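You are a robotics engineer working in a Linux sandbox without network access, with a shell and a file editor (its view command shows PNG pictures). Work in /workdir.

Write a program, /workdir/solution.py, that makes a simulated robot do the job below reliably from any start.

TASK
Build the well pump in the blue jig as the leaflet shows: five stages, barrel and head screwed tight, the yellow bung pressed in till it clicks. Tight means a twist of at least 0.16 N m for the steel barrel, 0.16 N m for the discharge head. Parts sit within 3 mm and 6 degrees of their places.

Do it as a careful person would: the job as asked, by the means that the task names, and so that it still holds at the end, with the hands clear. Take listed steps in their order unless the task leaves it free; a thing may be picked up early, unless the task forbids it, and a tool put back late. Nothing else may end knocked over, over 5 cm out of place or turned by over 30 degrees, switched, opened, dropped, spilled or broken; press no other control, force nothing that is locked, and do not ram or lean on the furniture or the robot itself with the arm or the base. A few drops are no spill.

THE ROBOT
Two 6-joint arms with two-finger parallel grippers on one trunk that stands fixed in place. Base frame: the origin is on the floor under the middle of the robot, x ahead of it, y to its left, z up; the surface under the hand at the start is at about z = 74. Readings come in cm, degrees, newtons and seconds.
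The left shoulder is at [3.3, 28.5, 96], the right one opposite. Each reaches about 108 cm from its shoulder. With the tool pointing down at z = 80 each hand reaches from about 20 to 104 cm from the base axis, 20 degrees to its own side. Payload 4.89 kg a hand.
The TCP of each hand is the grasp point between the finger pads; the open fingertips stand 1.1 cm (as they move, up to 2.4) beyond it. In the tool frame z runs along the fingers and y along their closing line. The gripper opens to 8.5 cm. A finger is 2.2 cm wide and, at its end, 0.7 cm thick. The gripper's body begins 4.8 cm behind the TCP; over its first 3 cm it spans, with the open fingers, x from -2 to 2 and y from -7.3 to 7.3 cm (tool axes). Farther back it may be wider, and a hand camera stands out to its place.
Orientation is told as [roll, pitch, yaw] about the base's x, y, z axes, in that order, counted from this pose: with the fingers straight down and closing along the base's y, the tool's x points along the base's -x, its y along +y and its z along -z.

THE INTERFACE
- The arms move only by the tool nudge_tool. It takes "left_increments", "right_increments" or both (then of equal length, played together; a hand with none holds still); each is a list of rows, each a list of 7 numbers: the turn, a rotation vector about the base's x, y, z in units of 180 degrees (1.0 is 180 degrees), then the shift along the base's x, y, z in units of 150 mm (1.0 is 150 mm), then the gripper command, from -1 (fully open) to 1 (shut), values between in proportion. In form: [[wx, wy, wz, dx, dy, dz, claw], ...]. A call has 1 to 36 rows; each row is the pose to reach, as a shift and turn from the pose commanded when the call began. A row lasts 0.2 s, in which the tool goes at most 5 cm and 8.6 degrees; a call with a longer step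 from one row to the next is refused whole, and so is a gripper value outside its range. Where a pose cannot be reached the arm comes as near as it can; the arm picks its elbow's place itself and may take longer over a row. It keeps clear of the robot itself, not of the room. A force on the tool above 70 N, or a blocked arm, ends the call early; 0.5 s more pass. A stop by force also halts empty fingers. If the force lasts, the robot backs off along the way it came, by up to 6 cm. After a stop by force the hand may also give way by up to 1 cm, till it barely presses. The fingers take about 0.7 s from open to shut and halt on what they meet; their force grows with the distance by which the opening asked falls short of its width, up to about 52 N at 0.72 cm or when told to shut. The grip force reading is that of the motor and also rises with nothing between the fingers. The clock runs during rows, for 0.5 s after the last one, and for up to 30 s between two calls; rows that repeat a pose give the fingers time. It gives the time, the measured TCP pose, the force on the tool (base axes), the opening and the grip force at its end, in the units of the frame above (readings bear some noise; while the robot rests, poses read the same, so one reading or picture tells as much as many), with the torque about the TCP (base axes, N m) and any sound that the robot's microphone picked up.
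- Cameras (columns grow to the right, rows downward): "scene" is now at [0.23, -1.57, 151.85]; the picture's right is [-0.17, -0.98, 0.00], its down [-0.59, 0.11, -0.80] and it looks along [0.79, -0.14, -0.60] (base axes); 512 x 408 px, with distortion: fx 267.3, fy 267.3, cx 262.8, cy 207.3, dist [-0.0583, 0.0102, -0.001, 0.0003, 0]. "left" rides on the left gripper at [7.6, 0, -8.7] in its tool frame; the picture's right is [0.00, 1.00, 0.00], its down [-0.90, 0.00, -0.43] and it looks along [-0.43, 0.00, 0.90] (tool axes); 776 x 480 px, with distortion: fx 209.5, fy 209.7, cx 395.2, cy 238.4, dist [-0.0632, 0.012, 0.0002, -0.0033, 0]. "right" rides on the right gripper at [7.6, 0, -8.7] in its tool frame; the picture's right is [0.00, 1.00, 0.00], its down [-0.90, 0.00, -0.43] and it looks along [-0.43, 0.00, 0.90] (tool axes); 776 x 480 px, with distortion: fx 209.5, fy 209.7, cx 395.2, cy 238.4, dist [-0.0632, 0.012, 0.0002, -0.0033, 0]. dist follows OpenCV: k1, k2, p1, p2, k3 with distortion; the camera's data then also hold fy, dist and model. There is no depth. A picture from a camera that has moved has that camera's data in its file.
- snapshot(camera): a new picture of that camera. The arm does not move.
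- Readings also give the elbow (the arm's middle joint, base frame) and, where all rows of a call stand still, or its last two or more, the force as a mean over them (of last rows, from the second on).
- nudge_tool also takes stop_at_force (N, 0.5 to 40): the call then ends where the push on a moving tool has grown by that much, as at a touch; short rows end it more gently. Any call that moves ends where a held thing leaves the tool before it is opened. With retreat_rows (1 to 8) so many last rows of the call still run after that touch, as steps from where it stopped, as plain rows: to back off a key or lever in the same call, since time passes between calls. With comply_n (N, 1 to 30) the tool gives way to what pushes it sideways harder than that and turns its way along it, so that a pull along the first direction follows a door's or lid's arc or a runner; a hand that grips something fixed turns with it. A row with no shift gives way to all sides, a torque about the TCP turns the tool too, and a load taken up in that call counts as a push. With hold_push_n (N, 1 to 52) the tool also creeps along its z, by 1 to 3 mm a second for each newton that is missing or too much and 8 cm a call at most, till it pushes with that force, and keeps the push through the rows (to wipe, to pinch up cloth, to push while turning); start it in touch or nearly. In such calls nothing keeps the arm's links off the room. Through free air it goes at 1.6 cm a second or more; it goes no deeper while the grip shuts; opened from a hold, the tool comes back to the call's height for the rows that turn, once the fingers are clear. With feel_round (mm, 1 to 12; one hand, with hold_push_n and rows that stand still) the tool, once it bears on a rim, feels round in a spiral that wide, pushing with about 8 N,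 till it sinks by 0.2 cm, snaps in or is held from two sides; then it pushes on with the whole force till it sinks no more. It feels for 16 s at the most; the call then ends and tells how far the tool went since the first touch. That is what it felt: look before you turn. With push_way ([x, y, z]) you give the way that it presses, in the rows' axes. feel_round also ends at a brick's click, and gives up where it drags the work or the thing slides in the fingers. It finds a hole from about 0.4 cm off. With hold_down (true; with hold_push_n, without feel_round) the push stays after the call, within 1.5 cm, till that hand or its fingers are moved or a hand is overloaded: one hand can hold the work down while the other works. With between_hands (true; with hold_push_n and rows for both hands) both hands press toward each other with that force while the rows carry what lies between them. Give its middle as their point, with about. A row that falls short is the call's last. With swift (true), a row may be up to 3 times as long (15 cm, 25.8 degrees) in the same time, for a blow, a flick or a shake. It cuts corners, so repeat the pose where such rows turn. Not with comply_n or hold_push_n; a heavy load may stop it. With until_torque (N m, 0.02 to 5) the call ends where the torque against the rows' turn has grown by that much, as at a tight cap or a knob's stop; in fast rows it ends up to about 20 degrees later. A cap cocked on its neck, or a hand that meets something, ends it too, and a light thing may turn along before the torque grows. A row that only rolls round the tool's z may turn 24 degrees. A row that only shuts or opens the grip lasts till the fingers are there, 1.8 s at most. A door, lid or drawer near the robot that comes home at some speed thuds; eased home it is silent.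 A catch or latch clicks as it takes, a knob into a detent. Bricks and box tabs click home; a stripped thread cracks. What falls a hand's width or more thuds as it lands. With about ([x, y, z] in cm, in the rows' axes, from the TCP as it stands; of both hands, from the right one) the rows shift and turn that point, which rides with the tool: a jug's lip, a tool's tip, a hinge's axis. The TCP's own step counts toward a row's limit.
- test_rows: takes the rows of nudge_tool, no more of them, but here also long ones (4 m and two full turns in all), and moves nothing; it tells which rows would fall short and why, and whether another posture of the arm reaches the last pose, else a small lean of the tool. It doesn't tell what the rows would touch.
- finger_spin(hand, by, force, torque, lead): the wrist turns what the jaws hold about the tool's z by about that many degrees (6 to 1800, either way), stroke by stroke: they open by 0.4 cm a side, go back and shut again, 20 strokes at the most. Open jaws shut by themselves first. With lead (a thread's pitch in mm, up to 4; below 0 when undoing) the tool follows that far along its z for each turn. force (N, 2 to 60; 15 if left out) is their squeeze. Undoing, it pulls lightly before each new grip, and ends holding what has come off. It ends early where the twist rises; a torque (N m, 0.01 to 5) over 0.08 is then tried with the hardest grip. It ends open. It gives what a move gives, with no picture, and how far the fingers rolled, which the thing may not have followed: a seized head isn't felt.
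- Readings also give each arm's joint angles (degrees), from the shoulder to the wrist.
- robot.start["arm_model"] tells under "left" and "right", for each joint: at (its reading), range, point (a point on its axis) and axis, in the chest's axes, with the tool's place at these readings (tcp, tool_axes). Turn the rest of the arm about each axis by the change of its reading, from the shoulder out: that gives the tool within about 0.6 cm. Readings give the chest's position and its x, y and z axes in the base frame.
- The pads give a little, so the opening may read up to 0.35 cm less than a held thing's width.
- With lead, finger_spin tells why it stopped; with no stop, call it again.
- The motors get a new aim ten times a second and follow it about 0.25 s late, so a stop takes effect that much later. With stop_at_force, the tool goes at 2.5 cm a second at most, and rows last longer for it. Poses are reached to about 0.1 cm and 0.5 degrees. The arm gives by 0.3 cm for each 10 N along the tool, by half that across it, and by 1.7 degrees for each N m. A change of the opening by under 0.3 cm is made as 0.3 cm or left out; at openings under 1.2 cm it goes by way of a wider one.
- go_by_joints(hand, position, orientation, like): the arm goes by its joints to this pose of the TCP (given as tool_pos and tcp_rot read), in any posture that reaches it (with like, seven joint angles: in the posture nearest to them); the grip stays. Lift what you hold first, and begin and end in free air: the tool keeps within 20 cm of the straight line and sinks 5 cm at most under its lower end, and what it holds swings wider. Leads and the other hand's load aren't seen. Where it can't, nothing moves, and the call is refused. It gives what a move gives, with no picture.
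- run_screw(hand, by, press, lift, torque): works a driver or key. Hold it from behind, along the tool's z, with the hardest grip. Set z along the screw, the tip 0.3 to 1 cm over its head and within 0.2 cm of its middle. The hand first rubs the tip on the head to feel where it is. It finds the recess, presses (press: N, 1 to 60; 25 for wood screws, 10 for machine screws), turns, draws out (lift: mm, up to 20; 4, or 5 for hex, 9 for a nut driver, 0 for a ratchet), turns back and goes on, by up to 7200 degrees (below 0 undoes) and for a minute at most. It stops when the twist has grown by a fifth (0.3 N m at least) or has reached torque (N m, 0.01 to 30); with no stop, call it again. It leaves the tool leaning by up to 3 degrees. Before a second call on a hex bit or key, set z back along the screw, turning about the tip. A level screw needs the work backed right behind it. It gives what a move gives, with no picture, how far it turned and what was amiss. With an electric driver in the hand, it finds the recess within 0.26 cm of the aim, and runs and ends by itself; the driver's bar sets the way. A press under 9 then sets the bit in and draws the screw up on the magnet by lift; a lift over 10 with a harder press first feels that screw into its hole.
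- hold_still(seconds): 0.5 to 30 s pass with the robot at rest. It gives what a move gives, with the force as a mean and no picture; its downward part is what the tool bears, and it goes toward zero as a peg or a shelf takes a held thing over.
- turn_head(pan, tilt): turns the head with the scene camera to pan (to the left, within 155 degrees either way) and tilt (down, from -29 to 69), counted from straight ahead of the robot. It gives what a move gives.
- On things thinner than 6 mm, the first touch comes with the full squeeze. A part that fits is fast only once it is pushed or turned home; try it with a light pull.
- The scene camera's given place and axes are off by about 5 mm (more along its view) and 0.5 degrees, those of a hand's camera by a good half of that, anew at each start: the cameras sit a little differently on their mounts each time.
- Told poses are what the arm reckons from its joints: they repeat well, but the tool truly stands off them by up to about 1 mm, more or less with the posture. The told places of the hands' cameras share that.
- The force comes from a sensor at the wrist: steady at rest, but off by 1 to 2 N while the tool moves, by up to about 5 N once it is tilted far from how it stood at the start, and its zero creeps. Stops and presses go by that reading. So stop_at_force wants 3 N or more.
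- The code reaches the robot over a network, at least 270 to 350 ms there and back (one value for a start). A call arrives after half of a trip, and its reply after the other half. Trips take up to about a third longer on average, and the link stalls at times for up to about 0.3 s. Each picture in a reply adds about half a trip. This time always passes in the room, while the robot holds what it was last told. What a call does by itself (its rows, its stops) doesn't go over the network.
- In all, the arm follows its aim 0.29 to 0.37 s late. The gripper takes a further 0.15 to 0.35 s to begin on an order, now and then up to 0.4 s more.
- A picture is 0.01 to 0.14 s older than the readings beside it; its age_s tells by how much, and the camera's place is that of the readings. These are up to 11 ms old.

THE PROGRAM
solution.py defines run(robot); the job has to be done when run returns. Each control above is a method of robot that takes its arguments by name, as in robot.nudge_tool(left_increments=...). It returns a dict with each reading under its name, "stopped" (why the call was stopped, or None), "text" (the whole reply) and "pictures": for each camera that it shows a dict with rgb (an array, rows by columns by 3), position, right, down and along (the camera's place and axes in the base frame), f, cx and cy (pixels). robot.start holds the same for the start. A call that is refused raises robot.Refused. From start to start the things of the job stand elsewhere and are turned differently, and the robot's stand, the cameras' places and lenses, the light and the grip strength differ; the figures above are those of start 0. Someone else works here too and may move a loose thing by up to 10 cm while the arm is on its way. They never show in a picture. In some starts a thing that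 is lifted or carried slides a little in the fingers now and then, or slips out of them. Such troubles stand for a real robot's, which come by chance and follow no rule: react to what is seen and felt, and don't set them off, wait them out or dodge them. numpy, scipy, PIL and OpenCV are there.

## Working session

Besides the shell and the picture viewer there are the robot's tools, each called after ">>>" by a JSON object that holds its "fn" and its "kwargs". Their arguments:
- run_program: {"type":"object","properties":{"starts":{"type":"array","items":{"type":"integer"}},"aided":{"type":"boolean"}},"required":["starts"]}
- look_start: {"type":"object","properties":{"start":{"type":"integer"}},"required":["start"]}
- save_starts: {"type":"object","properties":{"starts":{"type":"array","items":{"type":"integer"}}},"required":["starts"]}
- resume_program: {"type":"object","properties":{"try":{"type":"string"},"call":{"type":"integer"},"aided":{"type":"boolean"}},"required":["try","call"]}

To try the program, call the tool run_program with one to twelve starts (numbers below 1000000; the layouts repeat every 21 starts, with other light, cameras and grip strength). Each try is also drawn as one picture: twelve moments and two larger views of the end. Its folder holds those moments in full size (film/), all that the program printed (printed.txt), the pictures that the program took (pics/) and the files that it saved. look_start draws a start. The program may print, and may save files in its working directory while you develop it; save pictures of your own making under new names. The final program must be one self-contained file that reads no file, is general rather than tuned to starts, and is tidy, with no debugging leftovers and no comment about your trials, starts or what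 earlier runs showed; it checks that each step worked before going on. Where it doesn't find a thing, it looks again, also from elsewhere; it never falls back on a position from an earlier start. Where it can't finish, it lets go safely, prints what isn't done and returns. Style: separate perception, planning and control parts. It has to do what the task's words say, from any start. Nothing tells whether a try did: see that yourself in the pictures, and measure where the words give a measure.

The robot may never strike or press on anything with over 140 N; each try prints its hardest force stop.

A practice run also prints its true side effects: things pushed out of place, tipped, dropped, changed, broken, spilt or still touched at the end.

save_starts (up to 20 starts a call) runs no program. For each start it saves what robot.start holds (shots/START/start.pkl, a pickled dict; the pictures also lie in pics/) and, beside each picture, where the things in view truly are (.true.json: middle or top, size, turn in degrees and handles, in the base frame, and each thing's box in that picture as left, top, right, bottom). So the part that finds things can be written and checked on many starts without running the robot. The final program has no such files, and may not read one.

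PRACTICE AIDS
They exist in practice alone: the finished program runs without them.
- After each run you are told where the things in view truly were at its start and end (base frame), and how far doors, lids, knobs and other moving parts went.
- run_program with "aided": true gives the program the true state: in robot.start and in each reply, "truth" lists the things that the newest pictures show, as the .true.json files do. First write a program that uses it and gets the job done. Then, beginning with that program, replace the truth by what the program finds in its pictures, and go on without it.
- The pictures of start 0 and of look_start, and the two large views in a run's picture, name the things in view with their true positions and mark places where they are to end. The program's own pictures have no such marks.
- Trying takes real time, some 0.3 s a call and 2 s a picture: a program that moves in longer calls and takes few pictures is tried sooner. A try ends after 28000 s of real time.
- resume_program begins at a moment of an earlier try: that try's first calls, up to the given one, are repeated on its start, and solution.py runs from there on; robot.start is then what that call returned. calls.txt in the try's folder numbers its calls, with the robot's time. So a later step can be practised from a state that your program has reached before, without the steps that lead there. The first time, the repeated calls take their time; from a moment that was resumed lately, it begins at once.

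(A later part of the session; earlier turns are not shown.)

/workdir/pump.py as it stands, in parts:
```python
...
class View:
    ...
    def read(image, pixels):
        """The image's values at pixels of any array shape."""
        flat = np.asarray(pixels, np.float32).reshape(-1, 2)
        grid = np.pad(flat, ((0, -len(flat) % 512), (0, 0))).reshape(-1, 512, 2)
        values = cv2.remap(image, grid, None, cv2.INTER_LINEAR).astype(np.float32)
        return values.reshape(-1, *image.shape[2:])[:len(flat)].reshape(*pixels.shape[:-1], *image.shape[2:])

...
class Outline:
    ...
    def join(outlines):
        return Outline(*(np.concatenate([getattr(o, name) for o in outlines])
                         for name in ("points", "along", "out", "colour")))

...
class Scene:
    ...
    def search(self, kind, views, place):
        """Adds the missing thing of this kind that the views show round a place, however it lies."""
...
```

```bash
cd /workdir; grep -E "^(9[0-9]|10[01]) |# (9[0-9]|10[01]) " runs/020_start46/log.txt | cut -c1-260; echo; grep -E "^(23[5-9]|24[0-2]) |# (23[5-9]|24[0-2]) " runs/020_start46/log.txt | cut -c1-260;  echo; grep -E "^(48[8-9]|49[0-5]) |# (48[8-9]|49[0-5]) " runs/020_start51/log.txt | cut -c1-260
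```

```text
90 t163 r grip/travel/go n1 tcp [ 69.46 -29.76  90.03] az 29 off [-0.02  0.01  0.03] F [-1.1  1.7  2.5] T [-0.32  0.03 -0.2 ] gap 8.5 0.0 
91 t166 r grip/travel/go n9 tcp [ 72.69 -28.05  90.02] az -154 off [-0.    0.    0.02] F [ 0.5 -2.1 -1.1] T [ 0.24  0.13 -0.16] gap 8.5 0.1 
92 t168 r grip/travel/go n3 tcp [ 72.65 -28.08  83.23] az -154 off [-0.04 -0.03 -0.  ] F [ 0.2 -2.5 -0.8] T [ 0.31  0.06 -0.16] gap 8.5 0.1 
94 LOOK r bring_out/take/grip/sight F [ 0.1 -2.3 -0.6] T [ 0.29  0.04 -0.14] gap 8.5
95 t170 r take/grip/move n1 tcp [ 72.62 -27.97  83.23] az -152 off [ 0.08  0.02 -0.  ] F [ 0.3 -2.3 -1.2] T [ 0.26  0.11 -0.15] gap 8.5 0.1 
96 t174 r bring_out/take/grip/feel n15 tcp [ 72.62 -28.    77.56] az -152 off [ 0.08 -0.01 -0.03] F [ 0.  -2.3 -0.1] T [ 0.29  0.   -0.14] gap 8.5 0.0 
97 t177 r take/grip/shut/set_gap n1 tcp [ 72.58 -28.    77.57] az -152 off [ 0.04 -0.01 -0.02] F [-0.1 -2.5  0. ] T [ 0.39 -0.01 -0.16] gap 5.98 56.7 
99 t180 r take/grip/move n4 part [ 66.59 -31.26  79.46] az -152 off [-0.04 -0.02 -0.04] F [ 0.7 -2.1 -4.1] T [ 0.22  0.16 -0.16] gap 5.98 55.7 
   # 100 stopped in row 5 (right hand): the held thing left the tool; the commanded pose is now the measured one
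100 t182 r put_down/travel/go n5 part [ 66.7  -31.23  92.44] az -151 off [ 0.06  0.03 -1.98] F [ 0.9 -2.  -1.9] T [ 0.2   0.22 -0.16] gap 0.0 33.8 STOP 
101 t183 r put_down/travel/go n1 part [ 66.66 -31.24  94.44] az -152 off [-0.04 -0.02  0.01] F [ 0.7 -2.7 -2. ] T [ 0.28  0.21 -0.2 ] gap 0.0 43.1 STOP 

235 t420 r grip/travel/go n2 tcp [ 96.58 -21.71  82.34] az -51 off [-0.1  -0.01  0.08] F [ 1.4 -2.   0.4] T [ 0.23  0.17 -0.03] gap 7.56 0.0 
237 LOOK r bring_out/take/grip/sight F [ 1.4 -2.   0.3] T [ 0.23  0.16 -0.01] gap 7.56
238 t423 r take/grip/move n1 tcp [ 96.7 -21.7  82.2] az -51 off [ 0.02 -0.   -0.06] F [ 1.4 -1.9  0.2] T [ 0.21  0.15 -0.03] gap 7.56 0.1 
239 t426 r bring_out/take/grip/feel n8 tcp [ 96.68 -21.7   79.34] az -51 off [ 0. -0.  0.] F [ 1.6 -2.2  0.6] T [ 0.28  0.19 -0.02] gap 7.56 0.0 
240 t428 r take/grip/shut/set_gap n1 tcp [ 96.66 -21.56  79.96] az -51 off [-0.02  0.14  0.62] F [ 0.6 -1.3  9.8] T [ 0.19  0.18 -0.06] gap 5.39 56.0 
   # 242 stopped in row 4 (right hand): the held thing left the tool; the commanded pose is now the measured one
242 t432 r take/grip/move n4 part [ 97.51 -22.69  77.57] az -51 off [ 0.09 -0.2   0.12] F [ 1.2 -5.1  7.7] T [0.13 0.04 0.  ] gap 0.0 46.8 STOP 

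488 t866 r grip/travel/go n2 tcp [ 86.78 -22.02  81.69] az 70 off [-0.02  0.04  0.02] F [1.3 2.  4.5] T [-0.6   0.3  -0.04] gap 5.98 0.1 
490 LOOK r fetch/take/grip/sight F [1.2 2.1 4.5] T [-0.61  0.28 -0.05] gap 5.98
491 t870 r take/grip/move n1 tcp [ 86.78 -22.01  81.7 ] az 71 off [-0.03  0.02  0.03] F [1.3 2.  4.1] T [-0.55  0.29 -0.04] gap 5.98 0.0 
492 t872 r fetch/take/grip/feel n7 tcp [ 86.81 -22.01  79.1 ] az 71 off [ 0.    0.02 -0.02] F [1.3 2.4 4.1] T [-0.61  0.28 -0.05] gap 5.98 0.0 
493 t874 r take/grip/shut/set_gap n1 tcp [ 86.8  -22.02  79.12] az 71 off [-0.01  0.01  0.  ] F [1.6 1.8 4.3] T [-0.63  0.34 -0.02] gap 4.52 61.4 
   # 495 stopped in row 4 (right hand): the held thing left the tool; the commanded pose is now the measured one
495 t878 r take/grip/move n4 part [ 87.14 -21.29  76.53] az 71 off [ 0.04 -0.07  0.03] F [1.1 1.9 3.7] T [-0.52  0.26 -0.1 ] gap 3.43 1.3 STOP 
```

```bash
cd /workdir; show(){ echo "== $1 $2"; grep -B9 -A1 "# $2 .*left the tool" runs/020_start$1/log.txt | cut -c1-200; }; show 49 657; show 50 417; show 44 434; show 44 935; grep -B3 "INJECTED valve seat.*tilt 20" runs/020_start45/log.txt | cut -c1-200; grep -B4 -A1 "left the tool" runs/010_start1/log.txt runs/013_start5/log.txt | cut -c1-220
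```

```text
== 49 657
647 LOOK l bring_out/take/look_at F [-2.5 -1.7  0.6] T [ 0.24 -0.31  0.21] gap 4.81
648 t1238 l take/look_at/go n5 tcp [78.29 10.6  90.96] az -118 off [-0.05  0.01 -0.04] F [-2.1 -1.   2. ] T [ 0.26 -0.37  0.13] gap 4.81 0.0 
650 LOOK l bring_out/take/look_at F [-2.3 -1.2  2.3] T [ 0.29 -0.4   0.14] gap 4.81
SEARCH 650 valve spring 2s [('valve spring', array([75.08,  5.99, 75.65]), 90, 5, np.float64(0.55), True)] [([78.6, 11.2, 75.7], -51.0, 90, 73.4)]
651 t1250 l grip/travel/go n30 tcp [76.46  6.44 86.02] az -155 off [0.03 0.01 0.02] F [-1.4 -1.5  1.8] T [ 0.26 -0.34  0.  ] gap 4.81 0.1 
652 t1252 l grip/travel/go n2 tcp [76.42  6.46 81.33] az -155 off [-0.01  0.03  0.02] F [-1.8 -1.6  1.9] T [ 0.27 -0.4   0.01] gap 4.81 0.1 
654 LOOK l bring_out/take/grip/sight F [-2.  -1.6  1.9] T [ 0.27 -0.41  0.01] gap 4.81
655 t1255 l take/grip/move n1 tcp [76.43  6.47 81.33] az -155 off [-0.    0.04  0.02] F [-1.7 -1.   2.1] T [ 0.2  -0.4   0.04] gap 4.81 0.0 
656 t1258 l bring_out/take/grip/feel n11 tcp [76.47  6.44 77.06] az -155 off [ 0.04  0.01 -0.07] F [-1.3 -1.4  2.2] T [ 0.26 -0.37  0.01] gap 4.81 0.1 
   # 657 stopped in row 1 (left hand): the held thing left the tool; the commanded pose is now the measured one
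657 t1260 l take/grip/shut/set_gap n1 tcp [76.51  6.45 77.26] az -155 off [0.08 0.02 0.13] F [-1.8 -1.6  3.2] T [ 0.25 -0.43  0.01] gap 0.0 39.5 STOP row 1 (
== 50 417
404 t745 l inspect/travel/go n10 tcp [76.31 45.71 84.92] az -39 off [ 0.01 -0.05  0.02] F [ 1.8 -1.   1. ] T [ 0.2   0.25 -0.04] gap 4.2 0.0 
406 LOOK l fetch/take/inspect/sight F [ 1.6 -1.   0.9] T [ 0.19  0.23 -0.03] gap 4.2
407 t749 l grip/travel/go n2 tcp [78.02 44.4  79.39] az -39 off [ 0.03  0.04 -0.03] F [ 0.9 -0.2  1.3] T [ 0.11  0.2  -0.01] gap 4.2 0.0 
409 LOOK l fetch/take/grip/sight F [ 0.9 -0.2  1. ] T [ 0.11  0.17 -0.01] gap 4.2
410 t753 l take/grip/move n1 tcp [78.   44.29 79.4 ] az -39 off [ 0.01 -0.07 -0.02] F [ 1.4 -0.1  1.1] T [ 0.1   0.22 -0.05] gap 4.2 0.1 
411 t755 l fetch/take/grip/feel n6 tcp [78.03 44.3  77.21] az -39 off [ 0.04 -0.06  0.04] F [ 1.1 -0.6  1.2] T [0.17 0.18 0.  ] gap 4.2 0.0 
412 t757 l take/grip/shut/set_gap n1 tcp [78.02 44.29 77.2 ] az -39 off [ 0.03 -0.07  0.03] F [ 1.  -0.7  1.5] T [0.19 0.19 0.  ] gap 2.76 54.5 
414 t760 l take/grip/move n4 part [78.62 43.87 76.48] az -39 off [-0.01  0.02 -0.02] F [ 1.5 -0.3  0.2] T [ 0.09  0.18 -0.07] gap 2.76 55.3 
416 LOOK l fetch/take/grip/check_hold F [ 1.3 -0.2  0.5] T [ 0.09  0.17 -0.08] gap 2.76
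   # 417 heard: thud | stopped in row 5 (left hand): the held thing left the tool; the commanded pose is now the measured one
417 t765 l let_slip n5 tcp [80.02 37.52 86.01] az -45 off [-0.03  0.07 -0.01] F [ 1.4 -0.2  0.7] T [ 0.09  0.2  -0.08] gap 0.0 43.5 STOP row 5 (
== 44 434
TRACE 4 423 True [('diffuser', array([ 80.51, -18.71,  74.98]), 180, -90, np.float64(0.84), True)] [([80.5, -18.5, 76.0], 131.0, 24, 73.9)]
424 t800 r grip/travel/go n16 tcp [ 80.09 -19.04  83.08] az 42 off [-0.07 -0.02  0.08] F [-1.   0.8  0.7] T [-0.18 -0.06 -0.13] gap 7.05 0.1 
425 t801 r grip/travel/go n2 tcp [ 80.13 -19.06  79.19] az 42 off [-0.03 -0.04  0.01] F [-1.2  0.8  0.9] T [-0.21 -0.06 -0.12] gap 7.05 0.1 
427 LOOK r bring_out/take/grip/sight F [-1.4  0.7  0.7] T [-0.19 -0.1  -0.13] gap 7.05
428 t804 r take/grip/move n1 tcp [ 80.1  -18.95  79.22] az 42 off [-0.06  0.07  0.04] F [-1.2  0.6  0.9] T [-0.18 -0.07 -0.12] gap 7.05 0.0 
429 t807 r bring_out/take/grip/feel n7 tcp [ 80.15 -18.94  76.52] az 42 off [-0.01  0.08 -0.01] F [-1.6  0.7  0.8] T [-0.19 -0.13 -0.15] gap 7.05 0.0 
430 t809 r take/grip/shut/set_gap n1 tcp [ 80.14 -18.94  76.51] az 42 off [-0.02  0.08 -0.02] F [-1.2  0.8  0.9] T [-0.21 -0.07 -0.13] gap 5.53 45.7 
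432 t812 r take/grip/move n4 part [ 80.51 -18.62  78.41] az 42 off [ 0.02  0.   -0.02] F [-1.5  0.8  0.3] T [-0.2  -0.13 -0.14] gap 5.53 45.6 
433 t814 r put_down/travel/go n2 part [ 80.5  -18.61  82.42] az 42 off [0.01 0.01 0.  ] F [-1.1  0.5  0.4] T [-0.17 -0.07 -0.12] gap 5.53 45.4 
   # 434 stopped in row 21 (right hand): the held thing left the tool; the commanded pose is now the measured one
434 t819 r put_down/travel/go n23 part [ 74.48 -36.91  82.21] az 44 off [ 1.2   1.78 -0.3 ] F [-1.9  1.   1.8] T [-0.3   0.01 -0.23] gap 0.21 1.6 STOP 
== 44 935
924 t1723 l take/look_at/go n5 tcp [79.52  6.92 90.93] az -121 off [-0.03 -0.   -0.07] F [-0.8  0.3  0.5] T [-0.1  -0.15  0.05] gap 4.45 0.1 
926 LOOK l fetch/bring_out/take/look_at F [-1.1  0.2  0.5] T [-0.07 -0.17  0.06] gap 4.45
SEARCH 926 pump shaft 1s [('pump shaft', array([78.67,  2.21, 74.96]), 91, -153, np.float64(0.5), True)] [([77.1, 1.6, 75.5], -52.0, 99, 73.0)]
927 t1729 l grip/travel/go n10 tcp [77.8   1.75 83.13] az 27 off [-0.02 -0.01  0.13] F [-1.4  0.   0.3] T [-0.02 -0.13  0.  ] gap 4.45 0.2 
928 t1731 l grip/travel/go n2 tcp [77.88  1.77 79.66] az 27 off [ 0.06  0.01 -0.03] F [-1.6  0.   1.1] T [-0.04 -0.11  0.  ] gap 4.45 0.0 
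930 LOOK l bring_out/take/grip/sight F [-1.6  0.1  1.1] T [-0.06 -0.11  0.01] gap 4.45
931 t1734 l take/grip/move n1 tcp [77.77  1.73 79.67] az 27 off [-0.05 -0.03 -0.02] F [-1.7  0.3  0.8] T [-0.07 -0.13  0.  ] gap 4.45 0.1 
932 t1736 l bring_out/take/grip/feel n7 tcp [77.78  1.73 77.01] az 27 off [-0.04 -0.03  0.01] F [-1.7  0.1  0.7] T [-0.06 -0.13  0.01] gap 4.45 0.0 
933 t1738 l take/grip/shut/set_gap n1 tcp [77.72  1.83 76.97] az 28 off [-0.1   0.07 -0.03] F [-2.9  2.5  1.2] T [-0.02 -0.06  0.19] gap 1.08 45.6 
   # 935 stopped in row 5 (left hand): the held thing left the tool; the commanded pose is now the measured one
935 t1741 l take/grip/move n6 part [84.84  5.4  77.91] az 27 off [ 0.04 -0.1  -1.14] F [-1.8 -0.3  0.2] T [ 0.03 -0.19  0.02] gap 0.0 24.0 STOP 
232 t416 l let_slip n36 tcp [84.84 10.34 89.23] az -56 off [0.02 0.02 0.1 ] F [ 0.1 -0.2 -0.2] T [ 0.   -0.02  0.08] gap 5.45 47.4 
233 t418 l let_slip n3 tcp [83.6  10.15 89.54] az -62 off [-0.03  0.05  0.08] F [ 0.1  0.3 -0.3] T [-0.07 -0.01  0.07] gap 6.23 0.0 
234 t420 l let_slip n1 tcp [83.6  10.14 89.53] az -62 off [-0.03  0.04  0.07] F [ 0.   0.2 -0.5] T [-0.07 -0.04  0.09] gap 0.0 38.0 
INJECTED valve seat [84.32  9.84 87.19] tilt 20
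runs/010_start1/log.txt-97 LOOK r put/fetch F [-0.5  0.1  0.6] T [0.08 0.01 0.14] gap 5.47
runs/010_start1/log.txt-98 t176 r put/fetch/move n3 part [88.11 -9.39 76.96] off [-0.02  0.07 -0.03] F [ 0.  -0.4 -5.2] T [0.06 0.03 0.09] gap 5.47 60.3 
runs/010_start1/log.txt-99 t177 r put/travel/go n2 part [88.1  -9.43 82.75] off [-0.02  0.03 -0.01] F [ 0.1 -0.3 -5.4] T [0.04 0.01 0.07] gap 5.47 60.3 
runs/010_start1/log.txt-100 t179 r put/travel/go n4 part [85.95  5.02 83.11] off [-0.06  0.02  0.35] F [ 0.1 -1.2 -0.2] T [ 0.17 -0.01  0.1 ] gap 5.07 2.4 
runs/010_start1/log.txt:101 t180 r put/travel/go n2 part [85.99  4.99 82.49] off [-0.01 -0.01 -0.  ] F [ 0.2 -0.5 -0.1] T [0.06 0.02 0.12] gap 0.0 0.4 STOP stopped in row 1 (right hand): the held thing left the tool; the
--
runs/013_start5/log.txt-152 t283 l set_gap n1 tcp [93.78 25.47 85.44] off [ 0.09  0.01 -0.04] F [ 0.5 -0.8  0.9] T [0.08 0.1  0.02] gap 1.0 47.9 
runs/013_start5/log.txt-154 LOOK l  F [ 0.4 -1.   0.6] T [0.08 0.07 0.04] gap 1.0
runs/013_start5/log.txt-155 t288 l feel n10 part [94.51 25.05 78.37] off [ 0.04  0.   -0.07] F [ 0.4 -1.6 -1.8] T [0.17 0.02 0.09] gap 1.0 47.9 
runs/013_start5/log.txt-156 t289 l put/travel/go n2 part [94.53 25.07 82.89] off [ 0.06  0.02 -0.07] F [ 0.9 -1.1 -1.6] T [0.12 0.1  0.04] gap 1.0 48.0 
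runs/013_start5/log.txt:157 t292 l put/travel/go n7 part [86.06  0.01 82.88] off [ 0.02 -0.02 -0.08] F [ 2.2 -1.7  0.5] T [ 0.21  0.27 -0.09] gap 0.0 35.3 STOP stopped in row 7 (left hand): the held thing left the tool; 
```

```bash
cd /workdir; cat > tmp/t42.py <<'P'
import re,glob,collections
import numpy as np
rows=collections.defaultdict(list)
for f in sorted(glob.glob('runs/020*/log.txt')):
    L=open(f).read().split('\n')
    for i,l in enumerate(L):
        m=re.match(r'INJECTED (.*) \[ *([-\d.]+) +([-\d.]+) +([-\d.]+) *\]',l)
        if not m: continue
        k=m.group(1); p=np.array([float(m.group(j)) for j in (2,3,4)])
        for l2 in L[i+1:i+40]:
            if l2.startswith('SEARCH') or l2.startswith('TRACE'):
                t=re.search(r'\[\(\[([-\d.]+), ([-\d.]+), ([-\d.]+)\], [-\d.]+, (\d+),',l2)
                rows[k].append((p[2]-74,'%.0f:%s/%.0f'%(p[2]-74,t.group(4),np.hypot(float(t.group(1))-p[0],float(t.group(2))-p[1])) if t else '%.0f:?'%(p[2]-74))); break
for k,v in rows.items(): print(k,' '.join(s for _,s in sorted(v)))
P
python3 tmp/t42.py; ls runs/020*/search_*.pkl | wc -l; du -sh runs/020_start44; df -h /workdir | tail -1
```

```text
valve spring 19:? 19:? 19:? 19:90/9 19:? 19:? 19:90/9 19:?
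pump shaft 4:93/36 5:93/6 6:0/16 6:88/5 7:0/21 7:0/24 7:93/38 7:0/0 7:0/0 7:0/5 7:93/13 7:0/1
suction housing 3:0/7 3:0/4 3:0/4 3:0/5 3:8/3 3:5/0 3:0/3 3:0/2 4:19/2
yellow bung 6:? 8:? 13:? 18:? 21:? 21:? 21:? 21:? 21:?
impeller 4:0/4 7:0/4 8:0/3 9:0/9 9:0/1 14:0/4 15:0/1 17:0/13 17:156/10 17:20/4 17:0/5 17:0/17 17:173/9 17:0/12 17:180/3 17:0/1
diffuser 5:180/2 7:0/13 7:0/3 7:0/8 7:0/9 10:165/5 10:180/7 17:0/3 17:24/13 17:0/15 17:0/8 17:180/14 17:1/1 17:0/12 17:94/16 17:0/3 17:180/16 17:180/9 19:180/8
strainer band 6:25/2 7:0/0 7:22/0 7:0/1 7:173/2 7:90/15 7:0/12 7:9/0 17:180/3
discharge head 7:? 7:? 11:103/6 19:? 19:? 19:? 19:? 19:?
valve seat 7:0/7 8:19/3 13:6/2 17:28/5 17:27/5 17:16/3 17:180/0 17:180/15
steel barrel 5:? 16:? 19:? 19:? 19:? 19:?
bronze bush 8:0/3 9:0/6 10:90/3 15:180/10 17:90/13 17:0/0 17:0/14 17:90/22
valve poppet 9:0/18 9:0/8 15:0/0 18:166/11 18:117/21 18:0/11 18:0/5
218
289M	runs/020_start44
/dev/vda        252G  7.0G   75G   9% /
```

View /workdir/runs/020_start47/film.png

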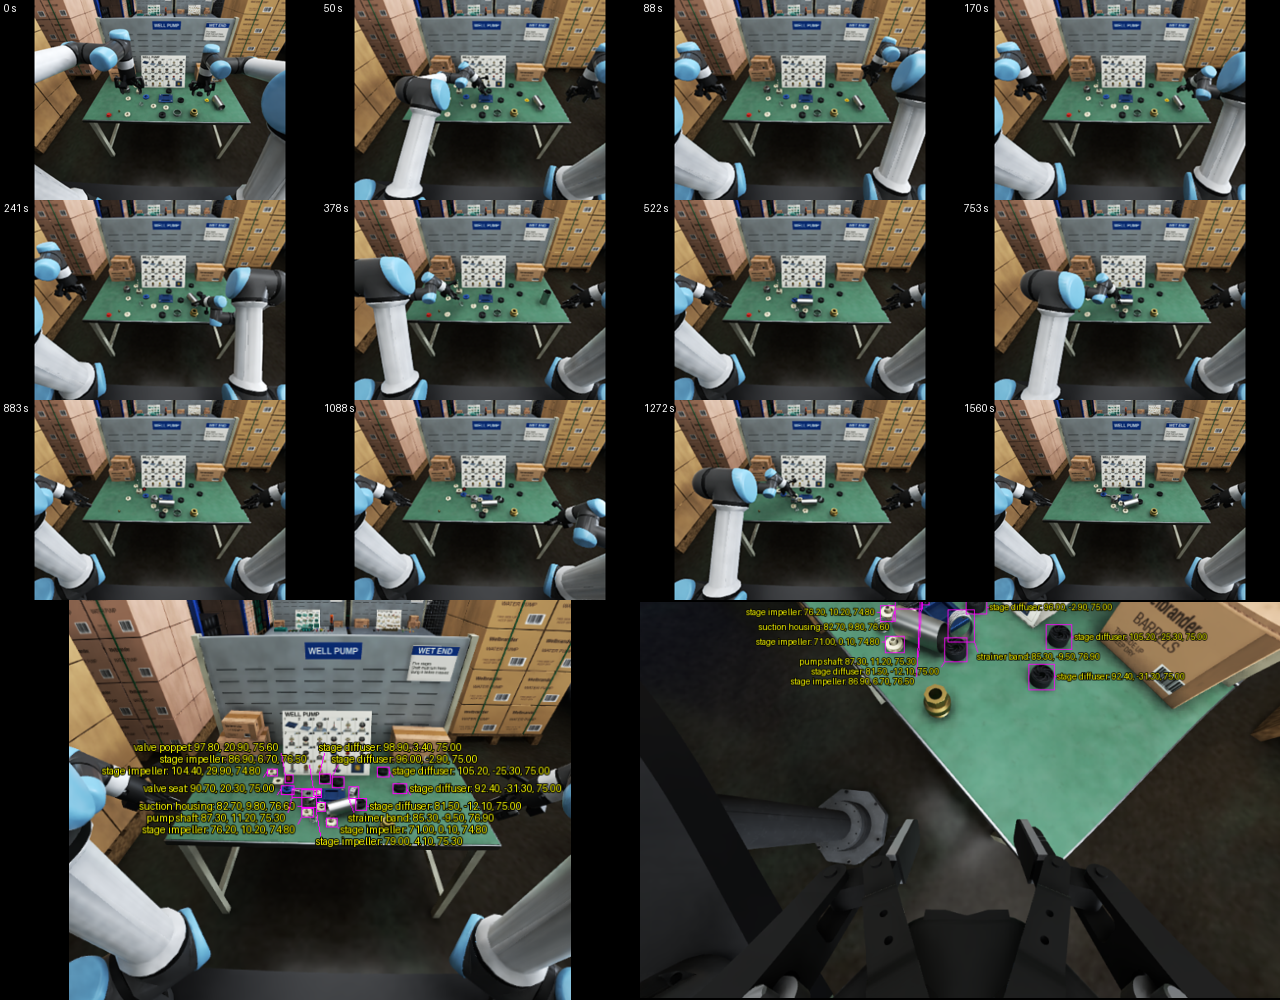

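```bash
cd /workdir; ls; wc -l src/* pump.py dev.py; cat build.sh; nproc; free -g
```

```text
__pycache__
build.sh
data
dev.py
geo.py
kin.py
kinds_pickle.py
pics
pump.py
runs
shots
solution.py
src
start0
tmp
   135 src/a_base.py
   228 src/b_shapes.py
   156 src/c1_view.py
   100 src/c2_detect.py
   149 src/c3_fit.py
    90 src/c3b_shadow.py
   134 src/c4_scene.py
    91 src/d_kin.py
   292 src/e_plan.py
   101 src/f_arm.py
   243 src/g_cell.py
   279 src/h_build.py
  2020 pump.py
   104 dev.py
  4122 total
#!/bin/sh
# joins the parts into pump.py
cd /workdir; python3 - <<'P'
import glob
parts=[open(f).read().strip('\n') for f in sorted(glob.glob('src/*.py'))]
open('pump.py','w').write('\n\n\n'.join(parts)+'\n')
P
2
               total        used        free      shared  buff/cache   available
Mem:               3           0           3           0           0           3
Swap:              0           0           0
```

```bash
cd /workdir; cat src/a_base* src/b_shapes* src/c1_view*
```

```text
"""Builds the well pump in the blue jig.

Units are cm, degrees and newtons; places are in the robot's base frame.
The file has five parts: geometry, the parts' shapes, perception, planning and control.
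"""
import copy
import itertools
import math
from dataclasses import dataclass, field, replace
from functools import cached_property, lru_cache

import cv2
import numpy as np
from scipy import ndimage
from scipy.spatial import ConvexHull, cKDTree
from scipy.spatial.transform import Rotation

# ======================================================================================
# Geometry
# ======================================================================================

UP = np.array([0.0, 0.0, 1.0])
LEVEL = np.array([1.0, 1.0, 0.0])
TOOL_DOWN = np.diag([-1.0, 1.0, -1.0])


class Trouble(Exception):
    """A step that could not be done."""


class Dropped(Trouble):
    """A part has left the fingers of an arm."""

    def __init__(self, arm):
        super().__init__(f"the {arm.load.kind.name} has slipped out of the fingers")
        self.arm = arm


def unit(v):
    return v / np.linalg.norm(v, axis=-1, keepdims=True)


def wrap(angle, period=360.0):
    return (angle + period / 2) % period - period / 2


def heading(azimuth):
    a = np.radians(azimuth)
    return np.stack([np.cos(a), np.sin(a), np.zeros_like(a)], -1)


def azimuth_of(v):
    return math.degrees(math.atan2(v[1], v[0]))


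def cross(a, b):
    return np.array([a[1] * b[2] - a[2] * b[1], a[2] * b[0] - a[0] * b[2], a[0] * b[1] - a[1] * b[0]])


def turn(axis, angle):
    """The matrix of a turn about an axis."""
    return cv2.Rodrigues(unit(np.asarray(axis, float)) * math.radians(angle))[0]


def turn_vector(rot):
    return Rotation.from_matrix(rot).as_rotvec(degrees=True)


def from_turn_vector(vector):
    return cv2.Rodrigues(np.radians(np.asarray(vector, float)))[0]


def angle_about(a, b, axis):
    return math.degrees(math.atan2(cross(a, b) @ axis, a @ b - (a @ axis) * (b @ axis)))


def leaning(azimuth, lean):
    """Tool axes: fingers down, leaning so that they point toward the azimuth, camera on top."""
    return turn(UP, azimuth) @ turn([0, 1, 0], -lean) @ turn(UP, 180) @ TOOL_DOWN


@dataclass(frozen=True)
class Pose:
    """A place and three axes (the columns of rot)."""
    pos: np.ndarray
    rot: np.ndarray = field(default_factory=lambda: np.eye(3))

    def __matmul__(self, other):
        return Pose(self.apply(other.pos), self.rot @ other.rot)

    def apply(self, points):
        return np.asarray(points) @ self.rot.T + self.pos

    def inverse(self):
        return Pose(-self.rot.T @ self.pos, self.rot.T)

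    def shifted(self, shift):
        return Pose(self.pos + shift, self.rot)

    def turned(self, rot, about):
        return Pose(about + rot @ (self.pos - about), rot @ self.rot)

    def spun(self, angle):
        """The pose turned about its own z."""
        return Pose(self.pos, self.rot @ turn(UP, angle))

    @property
    def axis(self):
        return self.rot[:, 2]

    @property
    def yaw(self):
        return azimuth_of(self.rot[:, 0])

    @property
    def tilt(self):
        return math.degrees(math.acos(np.clip(self.axis[2], -1, 1)))


def line(start, goal, step=3.0, swing=7.0):
    """Evenly spaced poses from the start, which is left out, to the goal."""
    shift, spin = goal.pos - start.pos, turn_vector(goal.rot @ start.rot.T)
    count = max(1, math.ceil(max(np.linalg.norm(shift) / step, np.linalg.norm(spin) / swing)))
    return [Pose(start.pos + shift * k / count, from_turn_vector(spin * k / count) @ start.rot)
            for k in range(1, count + 1)]


def upright(place, yaw=0.0):
    return Pose(np.asarray(place, float), turn(UP, yaw))


def on_side(middle, azimuth, length):
    """The pose of a round thing that lies with its top toward the azimuth; its x points down."""
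    axis = heading(azimuth)
    return Pose(middle - axis * length / 2, np.column_stack([-UP, cross(axis, -UP), axis]))
# ======================================================================================
# Shapes of the gripper and of the work
# ======================================================================================

BENCH = 74.0
PAD_HALF_WIDTH = 1.1


def tip_length(gap):
    """How far the fingertips stand beyond the TCP at this opening."""
    return float(np.interp(gap, [0, 1.5, 3.3, 4.4, 5.5, 6.0, 7.0, 8.5], [2.36, 2.38, 2.27, 2.14, 1.95, 1.84, 1.54, 1.03]))


def slab(half_width, section):
    """Corners of a solid that has this (y, z) section and reaches half_width to either side in x."""
    return np.array([[side * half_width, y, z] for side in (-1, 1) for y, z in section])


def gripper_solids(gap):
    """Convex solids, by their corners in tool axes, that cover the fingers and the palm."""
    pad, tip = gap / 2, tip_length(gap)
    solids = [slab(2.0, [(-2.4, -4.8), (2.4, -4.8), (4.2, -7.5), (4.2, -9.0), (-4.2, -9.0), (-4.2, -7.5)])]
    for mirror in ([1, 1, 1], [1, -1, 1]):
        solids.append(slab(PAD_HALF_WIDTH, [(pad, tip), (pad + 0.75, tip), (pad + 1.4, tip - 3.9), (pad, tip - 3.9)]) * mirror)
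        solids.append(slab(1.95, [(pad + 0.2, tip - 3.9), (pad + 2.9, tip - 3.9), (7.3, -9.0), (0.5, -8.0)]) * mirror)
    return solids


def pads(gap):
    return gripper_solids(gap)[1::2]


def block(low, high):
    return np.array([[x, y, z] for x in (low[0], high[0]) for y in (low[1], high[1]) for z in (low[2], high[2])])


WRIST_SOLIDS = [np.vstack([block((6.6, -1.5, -11.8), (10.0, 1.5, -8.4)), block((3.0, -1.5, -14.0), (5.0, 1.5, -11.5))]),
                block((-5.5, -3.0, -13.0), (0.0, 3.0, -9.0)),
                np.vstack([heading(np.arange(0, 360, 45.0)) * 4.3 + UP * z for z in (-10.3, -17.0)])]


def rectangle(half_x, half_y, height):
    return np.array([[half_x, half_y, height], [-half_x, half_y, height],
                     [-half_x, -half_y, height], [half_x, -half_y, height]])


def cylinder_points(radius, height):
    ring = heading(np.linspace(0, 360, int(8 + 8 * radius), endpoint=False)) * radius
    walls = [ring + UP * z for z in np.linspace(0, height, int(height / 1.2) + 2)]
    return np.vstack(walls + [ring[::2] / 2 + UP * height])


RED, GREEN, BLUE = np.eye(3)
JIG_PLATE, JIG_FLOOR, JIG_POCKET, JIG_WALL = (5.13, 6.15), 0.8, 2.93, 1.0
POCKET_FLOOR, POCKET_DEPTH = BENCH + 1.0, 1.0
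FOOT_HALF, FOOT_HEIGHT = 2.83, 1.0
HEAD_HALF = 2.25


@dataclass(frozen=True, eq=False)
class Kind:
    """A round part, standing upright; heights count from its foot.

    profile: (radius, height of its top) of the cylinders that it is stacked from; bore: the radius of a wide hole.
    cues: rings (colour class, radius, height, least share) by which it is found.
    edges: circles (radius, height, colour mix that falls outward, side) by which it is measured;
    a side of "far" or "near" keeps only the arc that is on the silhouette.
    grip: the fingers' opening on it, the height of the pads' lowest corners and how far these stay behind its axis.
    flats: the angle between the faces that the pads lie on, or zero where they take a round wall.
    lean: how far the fingers lean from upright when they hold it.
    """
    name: str
    count: int
    profile: tuple
    cues: tuple = ()
    edges: tuple = ()
    grip: tuple = (0.0, 0.0, 0.0)
    bore: float = 0.0
    flats: float = 0.0
    lean: float = 35.0

    @cached_property
    def radius(self):
        return max(radius for radius, _ in self.profile)

    @property
    def height(self):
        return self.profile[-1][1]

    @property
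    def grip_width(self):
        return self.grip[0]

    @property
    def is_long(self):
        return self.height > 10.0

    @cached_property
    def rims(self):
        """Points on the lower and the upper rim of each cylinder."""
        ring, feet = heading(np.arange(0, 360, 18.0)), (0.0, *(top for _, top in self.profile))
        return np.array([np.vstack([ring * radius + UP * foot, ring * radius + UP * top])
                         for (radius, top), foot in zip(self.profile, feet)])

    @cached_property
    def flip(self):
        """The part turned end for end, in its own axes."""
        return Pose(UP * self.height, turn([1, 0, 0], 180))

    def resting(self, rot, place):
        """The pose with these axes in which it touches the bench's level, with its middle over the place."""
        foot = (place - rot[:, 2] * self.height / 2) * LEVEL
        return Pose(foot + UP * (BENCH - (self.rims @ rot[2]).min()), rot)


HOUSING = Kind("suction housing", 1, ((3.9, 0.2), (3.0, 1.0), (2.76, 5.0), (2.3, 5.2)),
               (("grey", 1.9, 5.2, 0.8), ("thing", 2.5, 5.0, 0.8), ("thing", 2.4, 1.0, 0.8), ("bench", 5.0, 2.0, 0.5)),
               ((2.76, 5.0, RED, ""), (1.11, 5.2, -RED, "")), (5.5, 2.2, 0.6))
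BAND = Kind("strainer band", 1, ((3.0, 2.0),),
            (("thing", 2.9, 2.0, 0.55), ("bench", 1.7, 1.2, 0.7), ("bench", 3.9, 1.2, 0.6)),
            ((3.0, 2.0, RED, ""), (2.77, 2.0, -RED, "")), (6.0, 0.25, 0.5), bore=2.77)
IMPELLER = Kind("impeller", 5, ((2.2, 0.85), (0.8, 1.6)),
                (("pale", 1.7, 0.85, 0.85), ("bench", 3.0, 0.6, 0.6), ("shade", 0.2, 1.6, 0.4)),
                ((2.21, 0.85, RED, ""), (1.18, 0.85, -RED, ""), (0.8, 1.6, RED, "")), (4.4, 0.12, 0.22))
DIFFUSER = Kind("diffuser", 5, ((2.75, 1.7), (2.45, 1.95)),
                (("black", 2.3, 1.8, 0.8), ("black", 1.5, 1.7, 0.8), ("bench", 3.7, 1.0, 0.6)),
                ((2.75, 1.7, RED - GREEN, "far"), (2.75, 0.0, RED - GREEN, "near"), (0.9, 1.25, 2 * GREEN - RED, "")),
                (5.5, 0.2, 0.4))
BUSH = Kind("bronze bush", 1, ((0.75, 1.4),),
            (("warm", 0.58, 1.4, 0.7), ("shade", 0.1, 1.4, 0.4), ("bench", 1.6, 0.8, 0.75)),
            ((0.69, 1.4, RED, ""), (0.45, 1.4, -RED, "")), (1.5, 0.3, 0.35))
SEAT = Kind("valve seat", 1, ((2.75, 1.2), (1.05, 2.0)),
            (("blue", 2.2, 1.2, 0.85), ("bench", 3.6, 0.7, 0.6)),
            ((2.74, 1.2, BLUE - RED, "far"), (2.72, 1.2, BLUE, "near"), (1.67, 1.2, -BLUE, ""), (0.77, 2.0, -BLUE, "")),
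            (5.5, 0.15, 0.35))
POPPET = Kind("valve poppet", 1, ((2.0, 0.4), (1.35, 1.9)),
              (("red", 1.6, 0.5, 0.85), ("red", 0.6, 1.9, 0.85), ("bench", 2.9, 0.6, 0.6)),
              ((2.0, 0.4, RED - GREEN, "far"), (2.0, 0.0, RED - GREEN, "near"), (1.25, 1.9, RED, "")), (2.7, 0.65, 0.4))
SPRING = Kind("valve spring", 1, ((1.65, 1.7),),
              (("thing", 1.57, 0.9, 0.45), ("bench", 0.6, 0.9, 0.7), ("bench", 2.6, 0.9, 0.7)),
              ((1.65, 1.65, RED, "far"), (1.65, 0.1, RED, "near"), (1.48, 1.65, -RED, "near"), (1.48, 0.1, -RED, "far")),
              (3.3, 0.15, 0.35), bore=1.48)
HEAD = Kind("discharge head", 1, ((2.75, 1.1), (3.0, 2.15), (2.35, 4.3)),
            (("warm", 1.8, 4.3, 0.8), ("brass", 2.7, 2.2, 0.5), ("shade", 0.8, 4.3, 0.7), ("bench", 4.2, 2.0, 0.5)),
            ((1.38, 4.3, -RED, ""), (3.0, 2.15, RED - GREEN, "far")), (4.5, 2.75, 0.55), flats=45.0)
BUNG = Kind("yellow bung", 1, ((1.38, 0.55), (1.85, 0.78), (1.0, 2.0)),
            (("brass", 1.4, 0.8, 0.85), ("brass", 0.4, 2.0, 0.85), ("bench", 2.7, 0.8, 0.6)),
            ((1.84, 0.76, RED - BLUE, "far"), (1.84, 0.76, RED, "near"), (0.97, 2.0, RED, "")), (2.0, 0.9, 0.35))
SHAFT = Kind("pump shaft", 1, ((1.0, 4.0), (0.55, 12.4), (0.38, 14.0)), (), ((0.32, 14.0, RED, ""),), (1.0, 7.5, 0.6))
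BARREL = Kind("steel barrel", 1, ((3.0, 12.2),), (), ((3.0, 12.2, RED, ""), (2.8, 12.2, -RED, "")),
              (6.0, 8.7, 0.55), bore=2.8, lean=42.0)
STAND = Kind("shaft stand", 1, ((3.3, 3.0),),
             (("pale", 1.7, 3.0, 0.7), ("pale", 2.2, 3.0, 0.7), ("bench", 4.3, 2.0, 0.5)))
JIG = Kind("jig", 1, ((8.0, 1.8),), (("blue", 4.7, 0.8, 0.85), ("blue", 2.0, 0.8, 0.85), ("bench", 8.6, 0.5, 0.45)))
LOOSE_KINDS = (SEAT, POPPET, BUNG, DIFFUSER, IMPELLER, HEAD, HOUSING, STAND, BARREL, BAND, SPRING, BUSH)
REVERSIBLE = (BARREL, BAND, BUSH, SPRING)
SHAFT_IN_STAND = 0.4


@dataclass(eq=False)
class Thing:
    """A thing on the bench; the pose is that of its foot, with z along its axis.

    either_way: its ends look alike, and nothing is known yet of which is its foot.
    tumbled: it has fallen anyhow, and is known by its silhouette alone.
    """
    kind: Kind
    pose: Pose
    score: float = 1.0
    either_way: bool = False
    tumbled: bool = False

    @property
    def middle(self):
        return self.pose.apply(UP * self.kind.height / 2)

    @property
    def standing(self):
        return self.pose.tilt < 1.0 and not self.tumbled

    @property
    def top(self):
        return self.solid()[:, 2].max()

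    def surface(self):
        return self.pose.apply(cylinder_points(self.kind.radius, self.kind.height))

    def solid(self):
        ring = heading(np.arange(0, 360, 30.0)) * self.kind.radius * 1.03
        return self.pose.apply(np.vstack([ring, ring + UP * self.kind.height]))

    def distance(self, other):
        """The level distance between the two things' axes."""
        mine, theirs = (t.pose.apply(UP * np.linspace(0.1, 0.9, 9)[:, None] * t.kind.height) for t in (self, other))
        return np.linalg.norm((mine[:, None] - theirs)[..., :2], axis=-1).min()


@dataclass(frozen=True)
class Step:
    """A picture of the leaflet.

    seat: the height of the part's foot over the pocket's floor when it is home.
    guide: the part of the pump by which it is aimed. push: the hardest push that it may need.
    key: the angle after which its square or hexagon fits again.
    catch: how far over its seat it first meets its thread or its snap.
    tight_below: the height of its foot below which a push fit has it, so that it must not be pulled.
    """
    kind: Kind
    seat: float
    guide: Kind
    push: float = 8.0
    key: float = 0.0
    catch: float = 0.0
    tight_below: float = 0.0

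    @property
    def entered(self):
        """The height of the part's foot when it has gone as far as a plain push takes it."""
        return POCKET_FLOOR + self.seat + self.catch


STAGE, THREAD_LENGTH, THREAD_LEAD = 1.7, 0.45, 0.15
STEPS = (Step(HOUSING, 0.0, JIG, 12.0, 90.0), Step(BAND, 1.6, HOUSING), Step(SHAFT, 1.2, HOUSING),
         *(step for k in range(5) for step in (Step(IMPELLER, 5.2 + STAGE * k, SHAFT, 34.0, 60.0, tight_below=13.1),
                                               Step(DIFFUSER, 5.0 + STAGE * k, IMPELLER, 12.0))),
         Step(BUSH, 13.6, SHAFT, 25.0, tight_below=14.6), Step(SEAT, 13.5, SHAFT, 25.0, tight_below=14.5),
         Step(POPPET, 14.7, SEAT, 12.0), Step(SPRING, 15.2, POPPET), Step(BARREL, 3.7, SEAT, 10.0, catch=THREAD_LENGTH),
         Step(HEAD, 14.8, BARREL, 10.0, catch=THREAD_LENGTH), Step(BUNG, 18.5, HEAD, 4.0, catch=0.12))
# ======================================================================================
# Perception
# ======================================================================================

EDGE_BLOOM = 0.4  # pixels by which bright faces seem to grow


class View:
    """A picture of a hand camera, with the pose of the tool that it was taken from."""
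    MOUNT = Pose(np.array([7.6, 0.0, -8.7]), turn([0, 1, 0], -25.46) @ turn(UP, 90))

    def __init__(self, picture, tool, gap, mount=np.zeros(6)):
        self.rgb = np.ascontiguousarray(picture["rgb"], np.uint8)
        self.focal = np.array([picture["f"], picture.get("fy", picture["f"])])
        self.centre = np.array([picture["cx"], picture["cy"]])
        self.dist = np.array(picture.get("dist", np.zeros(5)), float)
        self.tool, self.gap = tool, gap
        self.set_mount(mount)
        self.clear = self._clear_of_gripper()

    def set_mount(self, correction):
        self.camera = self.tool @ Pose(correction[:3], from_turn_vector(correction[3:])) @ self.MOUNT

    def project(self, points):
        local = (points - self.camera.pos) @ self.camera.rot
        depth = np.maximum(local[..., 2], 0.3 * np.linalg.norm(local, axis=-1))
        x, y = local[..., 0] / depth, local[..., 1] / depth
        k1, k2, p1, p2, k3 = self.dist
        r2 = x * x + y * y
        radial = 1 + r2 * (k1 + r2 * (k2 + r2 * k3))
        bent = np.stack([x * radial + 2 * p1 * x * y + p2 * (r2 + 2 * x * x),
                         y * radial + p1 * (r2 + 2 * y * y) + 2 * p2 * x * y], -1)
        return bent * self.focal + self.centre

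    @staticmethod
    def read(image, pixels):
        """The image's values at pixels of any array shape."""
        flat = np.asarray(pixels, np.float32).reshape(-1, 2)
        grid = np.pad(flat, ((0, -len(flat) % 512), (0, 0))).reshape(-1, 512, 2)
        values = cv2.remap(image, grid, None, cv2.INTER_LINEAR).astype(np.float32)
        return values.reshape(-1, *image.shape[2:])[:len(flat)].reshape(*pixels.shape[:-1], *image.shape[2:])

    def sees(self, pixels):
        return self.read(self.clear, pixels) > 0.99

    def _clear_of_gripper(self):
        return self._clear_of([self.tool.apply(solid) for solid in gripper_solids(self.gap)])

    def _clear_of(self, solids):
        mask = np.ones(self.rgb.shape[:2], np.float32)
        for solid in solids:
            pixels = self.project(solid).astype(np.float32)
            cv2.fillConvexPoly(mask, cv2.convexHull(pixels).round().astype(np.int32), 0.0)
        return cv2.erode(mask, np.ones((5, 5)), borderValue=0)

    def past(self, solids):
        """The view with these convex solids, too, counted as hiding what is behind them."""
        view = copy.copy(self)
        view.clear = self.clear * self._clear_of(solids)
        return view

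    def whole(self):
        """The view with nothing counted as hidden, for things that are nearer than the fingers."""
        view = copy.copy(self)
        view.clear = self._clear_of([])
        return view


@dataclass
class Outline:
    """Edge points of a thing. Going `out` across an edge, the mix `colour` of red, green and blue falls."""
    points: np.ndarray
    along: np.ndarray
    out: np.ndarray
    colour: np.ndarray

    @staticmethod
    def join(outlines):
        return Outline(*(np.concatenate([getattr(o, name) for o in outlines])
                         for name in ("points", "along", "out", "colour")))

    @staticmethod
    def circle(radius, height, colour, count=48):
        out = heading(np.arange(count) * 360.0 / count)
        return Outline(out * radius + UP * height, np.cross(UP, out), out, np.tile(colour, (count, 1)))

    @staticmethod
    def polygon(corners, colour, count=12, trim=0.08):
        """Corners run anticlockwise, seen from above."""
        share = np.linspace(trim, 1 - trim, count)[:, None]
        sides = []
        for a, b in zip(corners, np.roll(corners, -1, 0)):
            along = np.tile(unit(b - a), (count, 1))
            sides.append(Outline(a + share * (b - a), along, np.cross(along, UP), np.tile(colour, (count, 1))))
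        return Outline.join(sides)

    def only(self, keep):
        return Outline(self.points[keep], self.along[keep], self.out[keep], self.colour[keep])

    def facing(self, eye):
        """The sine of the angle under which the wall below each edge point is seen from the eye."""
        return np.sum(unit(eye - self.points) * self.out, 1)

    def drawn(self, view, pose):
        """Pixels of the points and the outward normals in the picture."""
        pixels = view.project(pose.apply(self.points))
        along = unit(view.project(pose.apply(self.points + 0.01 * self.along)) - pixels)
        out = view.project(pose.apply(self.points + 0.01 * self.out)) - pixels
        normals = along[:, ::-1] * [1, -1]
        return pixels, normals * np.sign(np.sum(normals * out, 1))[:, None]


def edge_strength(view, outline, pixels, normals):
    """The relative fall of each point's colour mix across the edge; pixels may have leading axes."""
    inner, outer = view.read(view.rgb, pixels - 0.9 * normals), view.read(view.rgb, pixels + 0.9 * normals)
    return np.sum((inner - outer) * outline.colour, -1)


def best_shift(view, outline, pose, reach):
    """The shift in the picture, up to reach pixels, that lays the outline best on edges."""
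    pixels, normals = outline.drawn(view, pose)
    steps = np.arange(-math.ceil(reach), math.ceil(reach) + 1.0)
    shifts = np.stack(np.meshgrid(steps, steps), -1).reshape(-1, 2)
    shifts = shifts[np.linalg.norm(shifts, axis=1) <= reach + 0.5]
    spots = pixels + shifts[:, None]
    score = np.sum(np.tanh(edge_strength(view, outline, spots, normals) / 40) * view.sees(spots), 1)
    return shifts[np.argmax(score)]


def find_edges(view, outline, pose, reach, shift=0.0):
    """Where the edges lie, within reach pixels of the outline: which points, their pixels and normals."""
    pixels, normals = outline.drawn(view, pose)
    offsets = np.arange(-reach - 0.5, reach + 0.51, 0.5)
    along = normals[:, ::-1] * [1, -1]
    spots = pixels + shift + offsets[:, None, None] * normals
    strength = sum(edge_strength(view, outline, spots + side * along, normals) for side in (-1, 0, 1)) / 3
    peak = np.argmax(strength * (1 - 0.3 * (offsets / offsets[-1]) ** 2)[:, None], 0)
    index, inner = np.arange(len(peak)), np.clip(peak, 1, len(offsets) - 2)
    before, top, after = (strength[inner + k, index] for k in (-1, 0, 1))
    fine = np.clip(0.5 * (before - after) / np.minimum(before - 2 * top + after, -1e-3), -1, 1)
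    found = pixels + shift + (offsets[inner] + 0.5 * fine)[:, None] * normals
    good = (peak == inner) & (top > 7) & view.sees(found)
    return good, found[good], normals[good]


def robust_solve(residuals, start, sigma, middle=None):
    """Least squares on pixel residuals, with outliers faded out and a normal prior on each parameter."""
    x, middle = np.array(start, float), np.zeros(len(start)) if middle is None else middle
    for _ in range(4):
        r = residuals(x)
        jacobian = np.stack([(residuals(x + 1e-3 * e) - r) / 1e-3 for e in np.eye(len(x))], 1)
        scale = max(0.45, 1.5 * np.median(np.abs(r))) if len(r) else 1.0
        weight = 1 / (1 + (r / scale) ** 2) ** 1.5
        normal = jacobian.T @ (jacobian * weight[:, None]) + np.diag(1 / np.square(sigma))
        x -= np.linalg.solve(normal, jacobian.T @ (weight * r) + (x - middle) / np.square(sigma))
    return x
```

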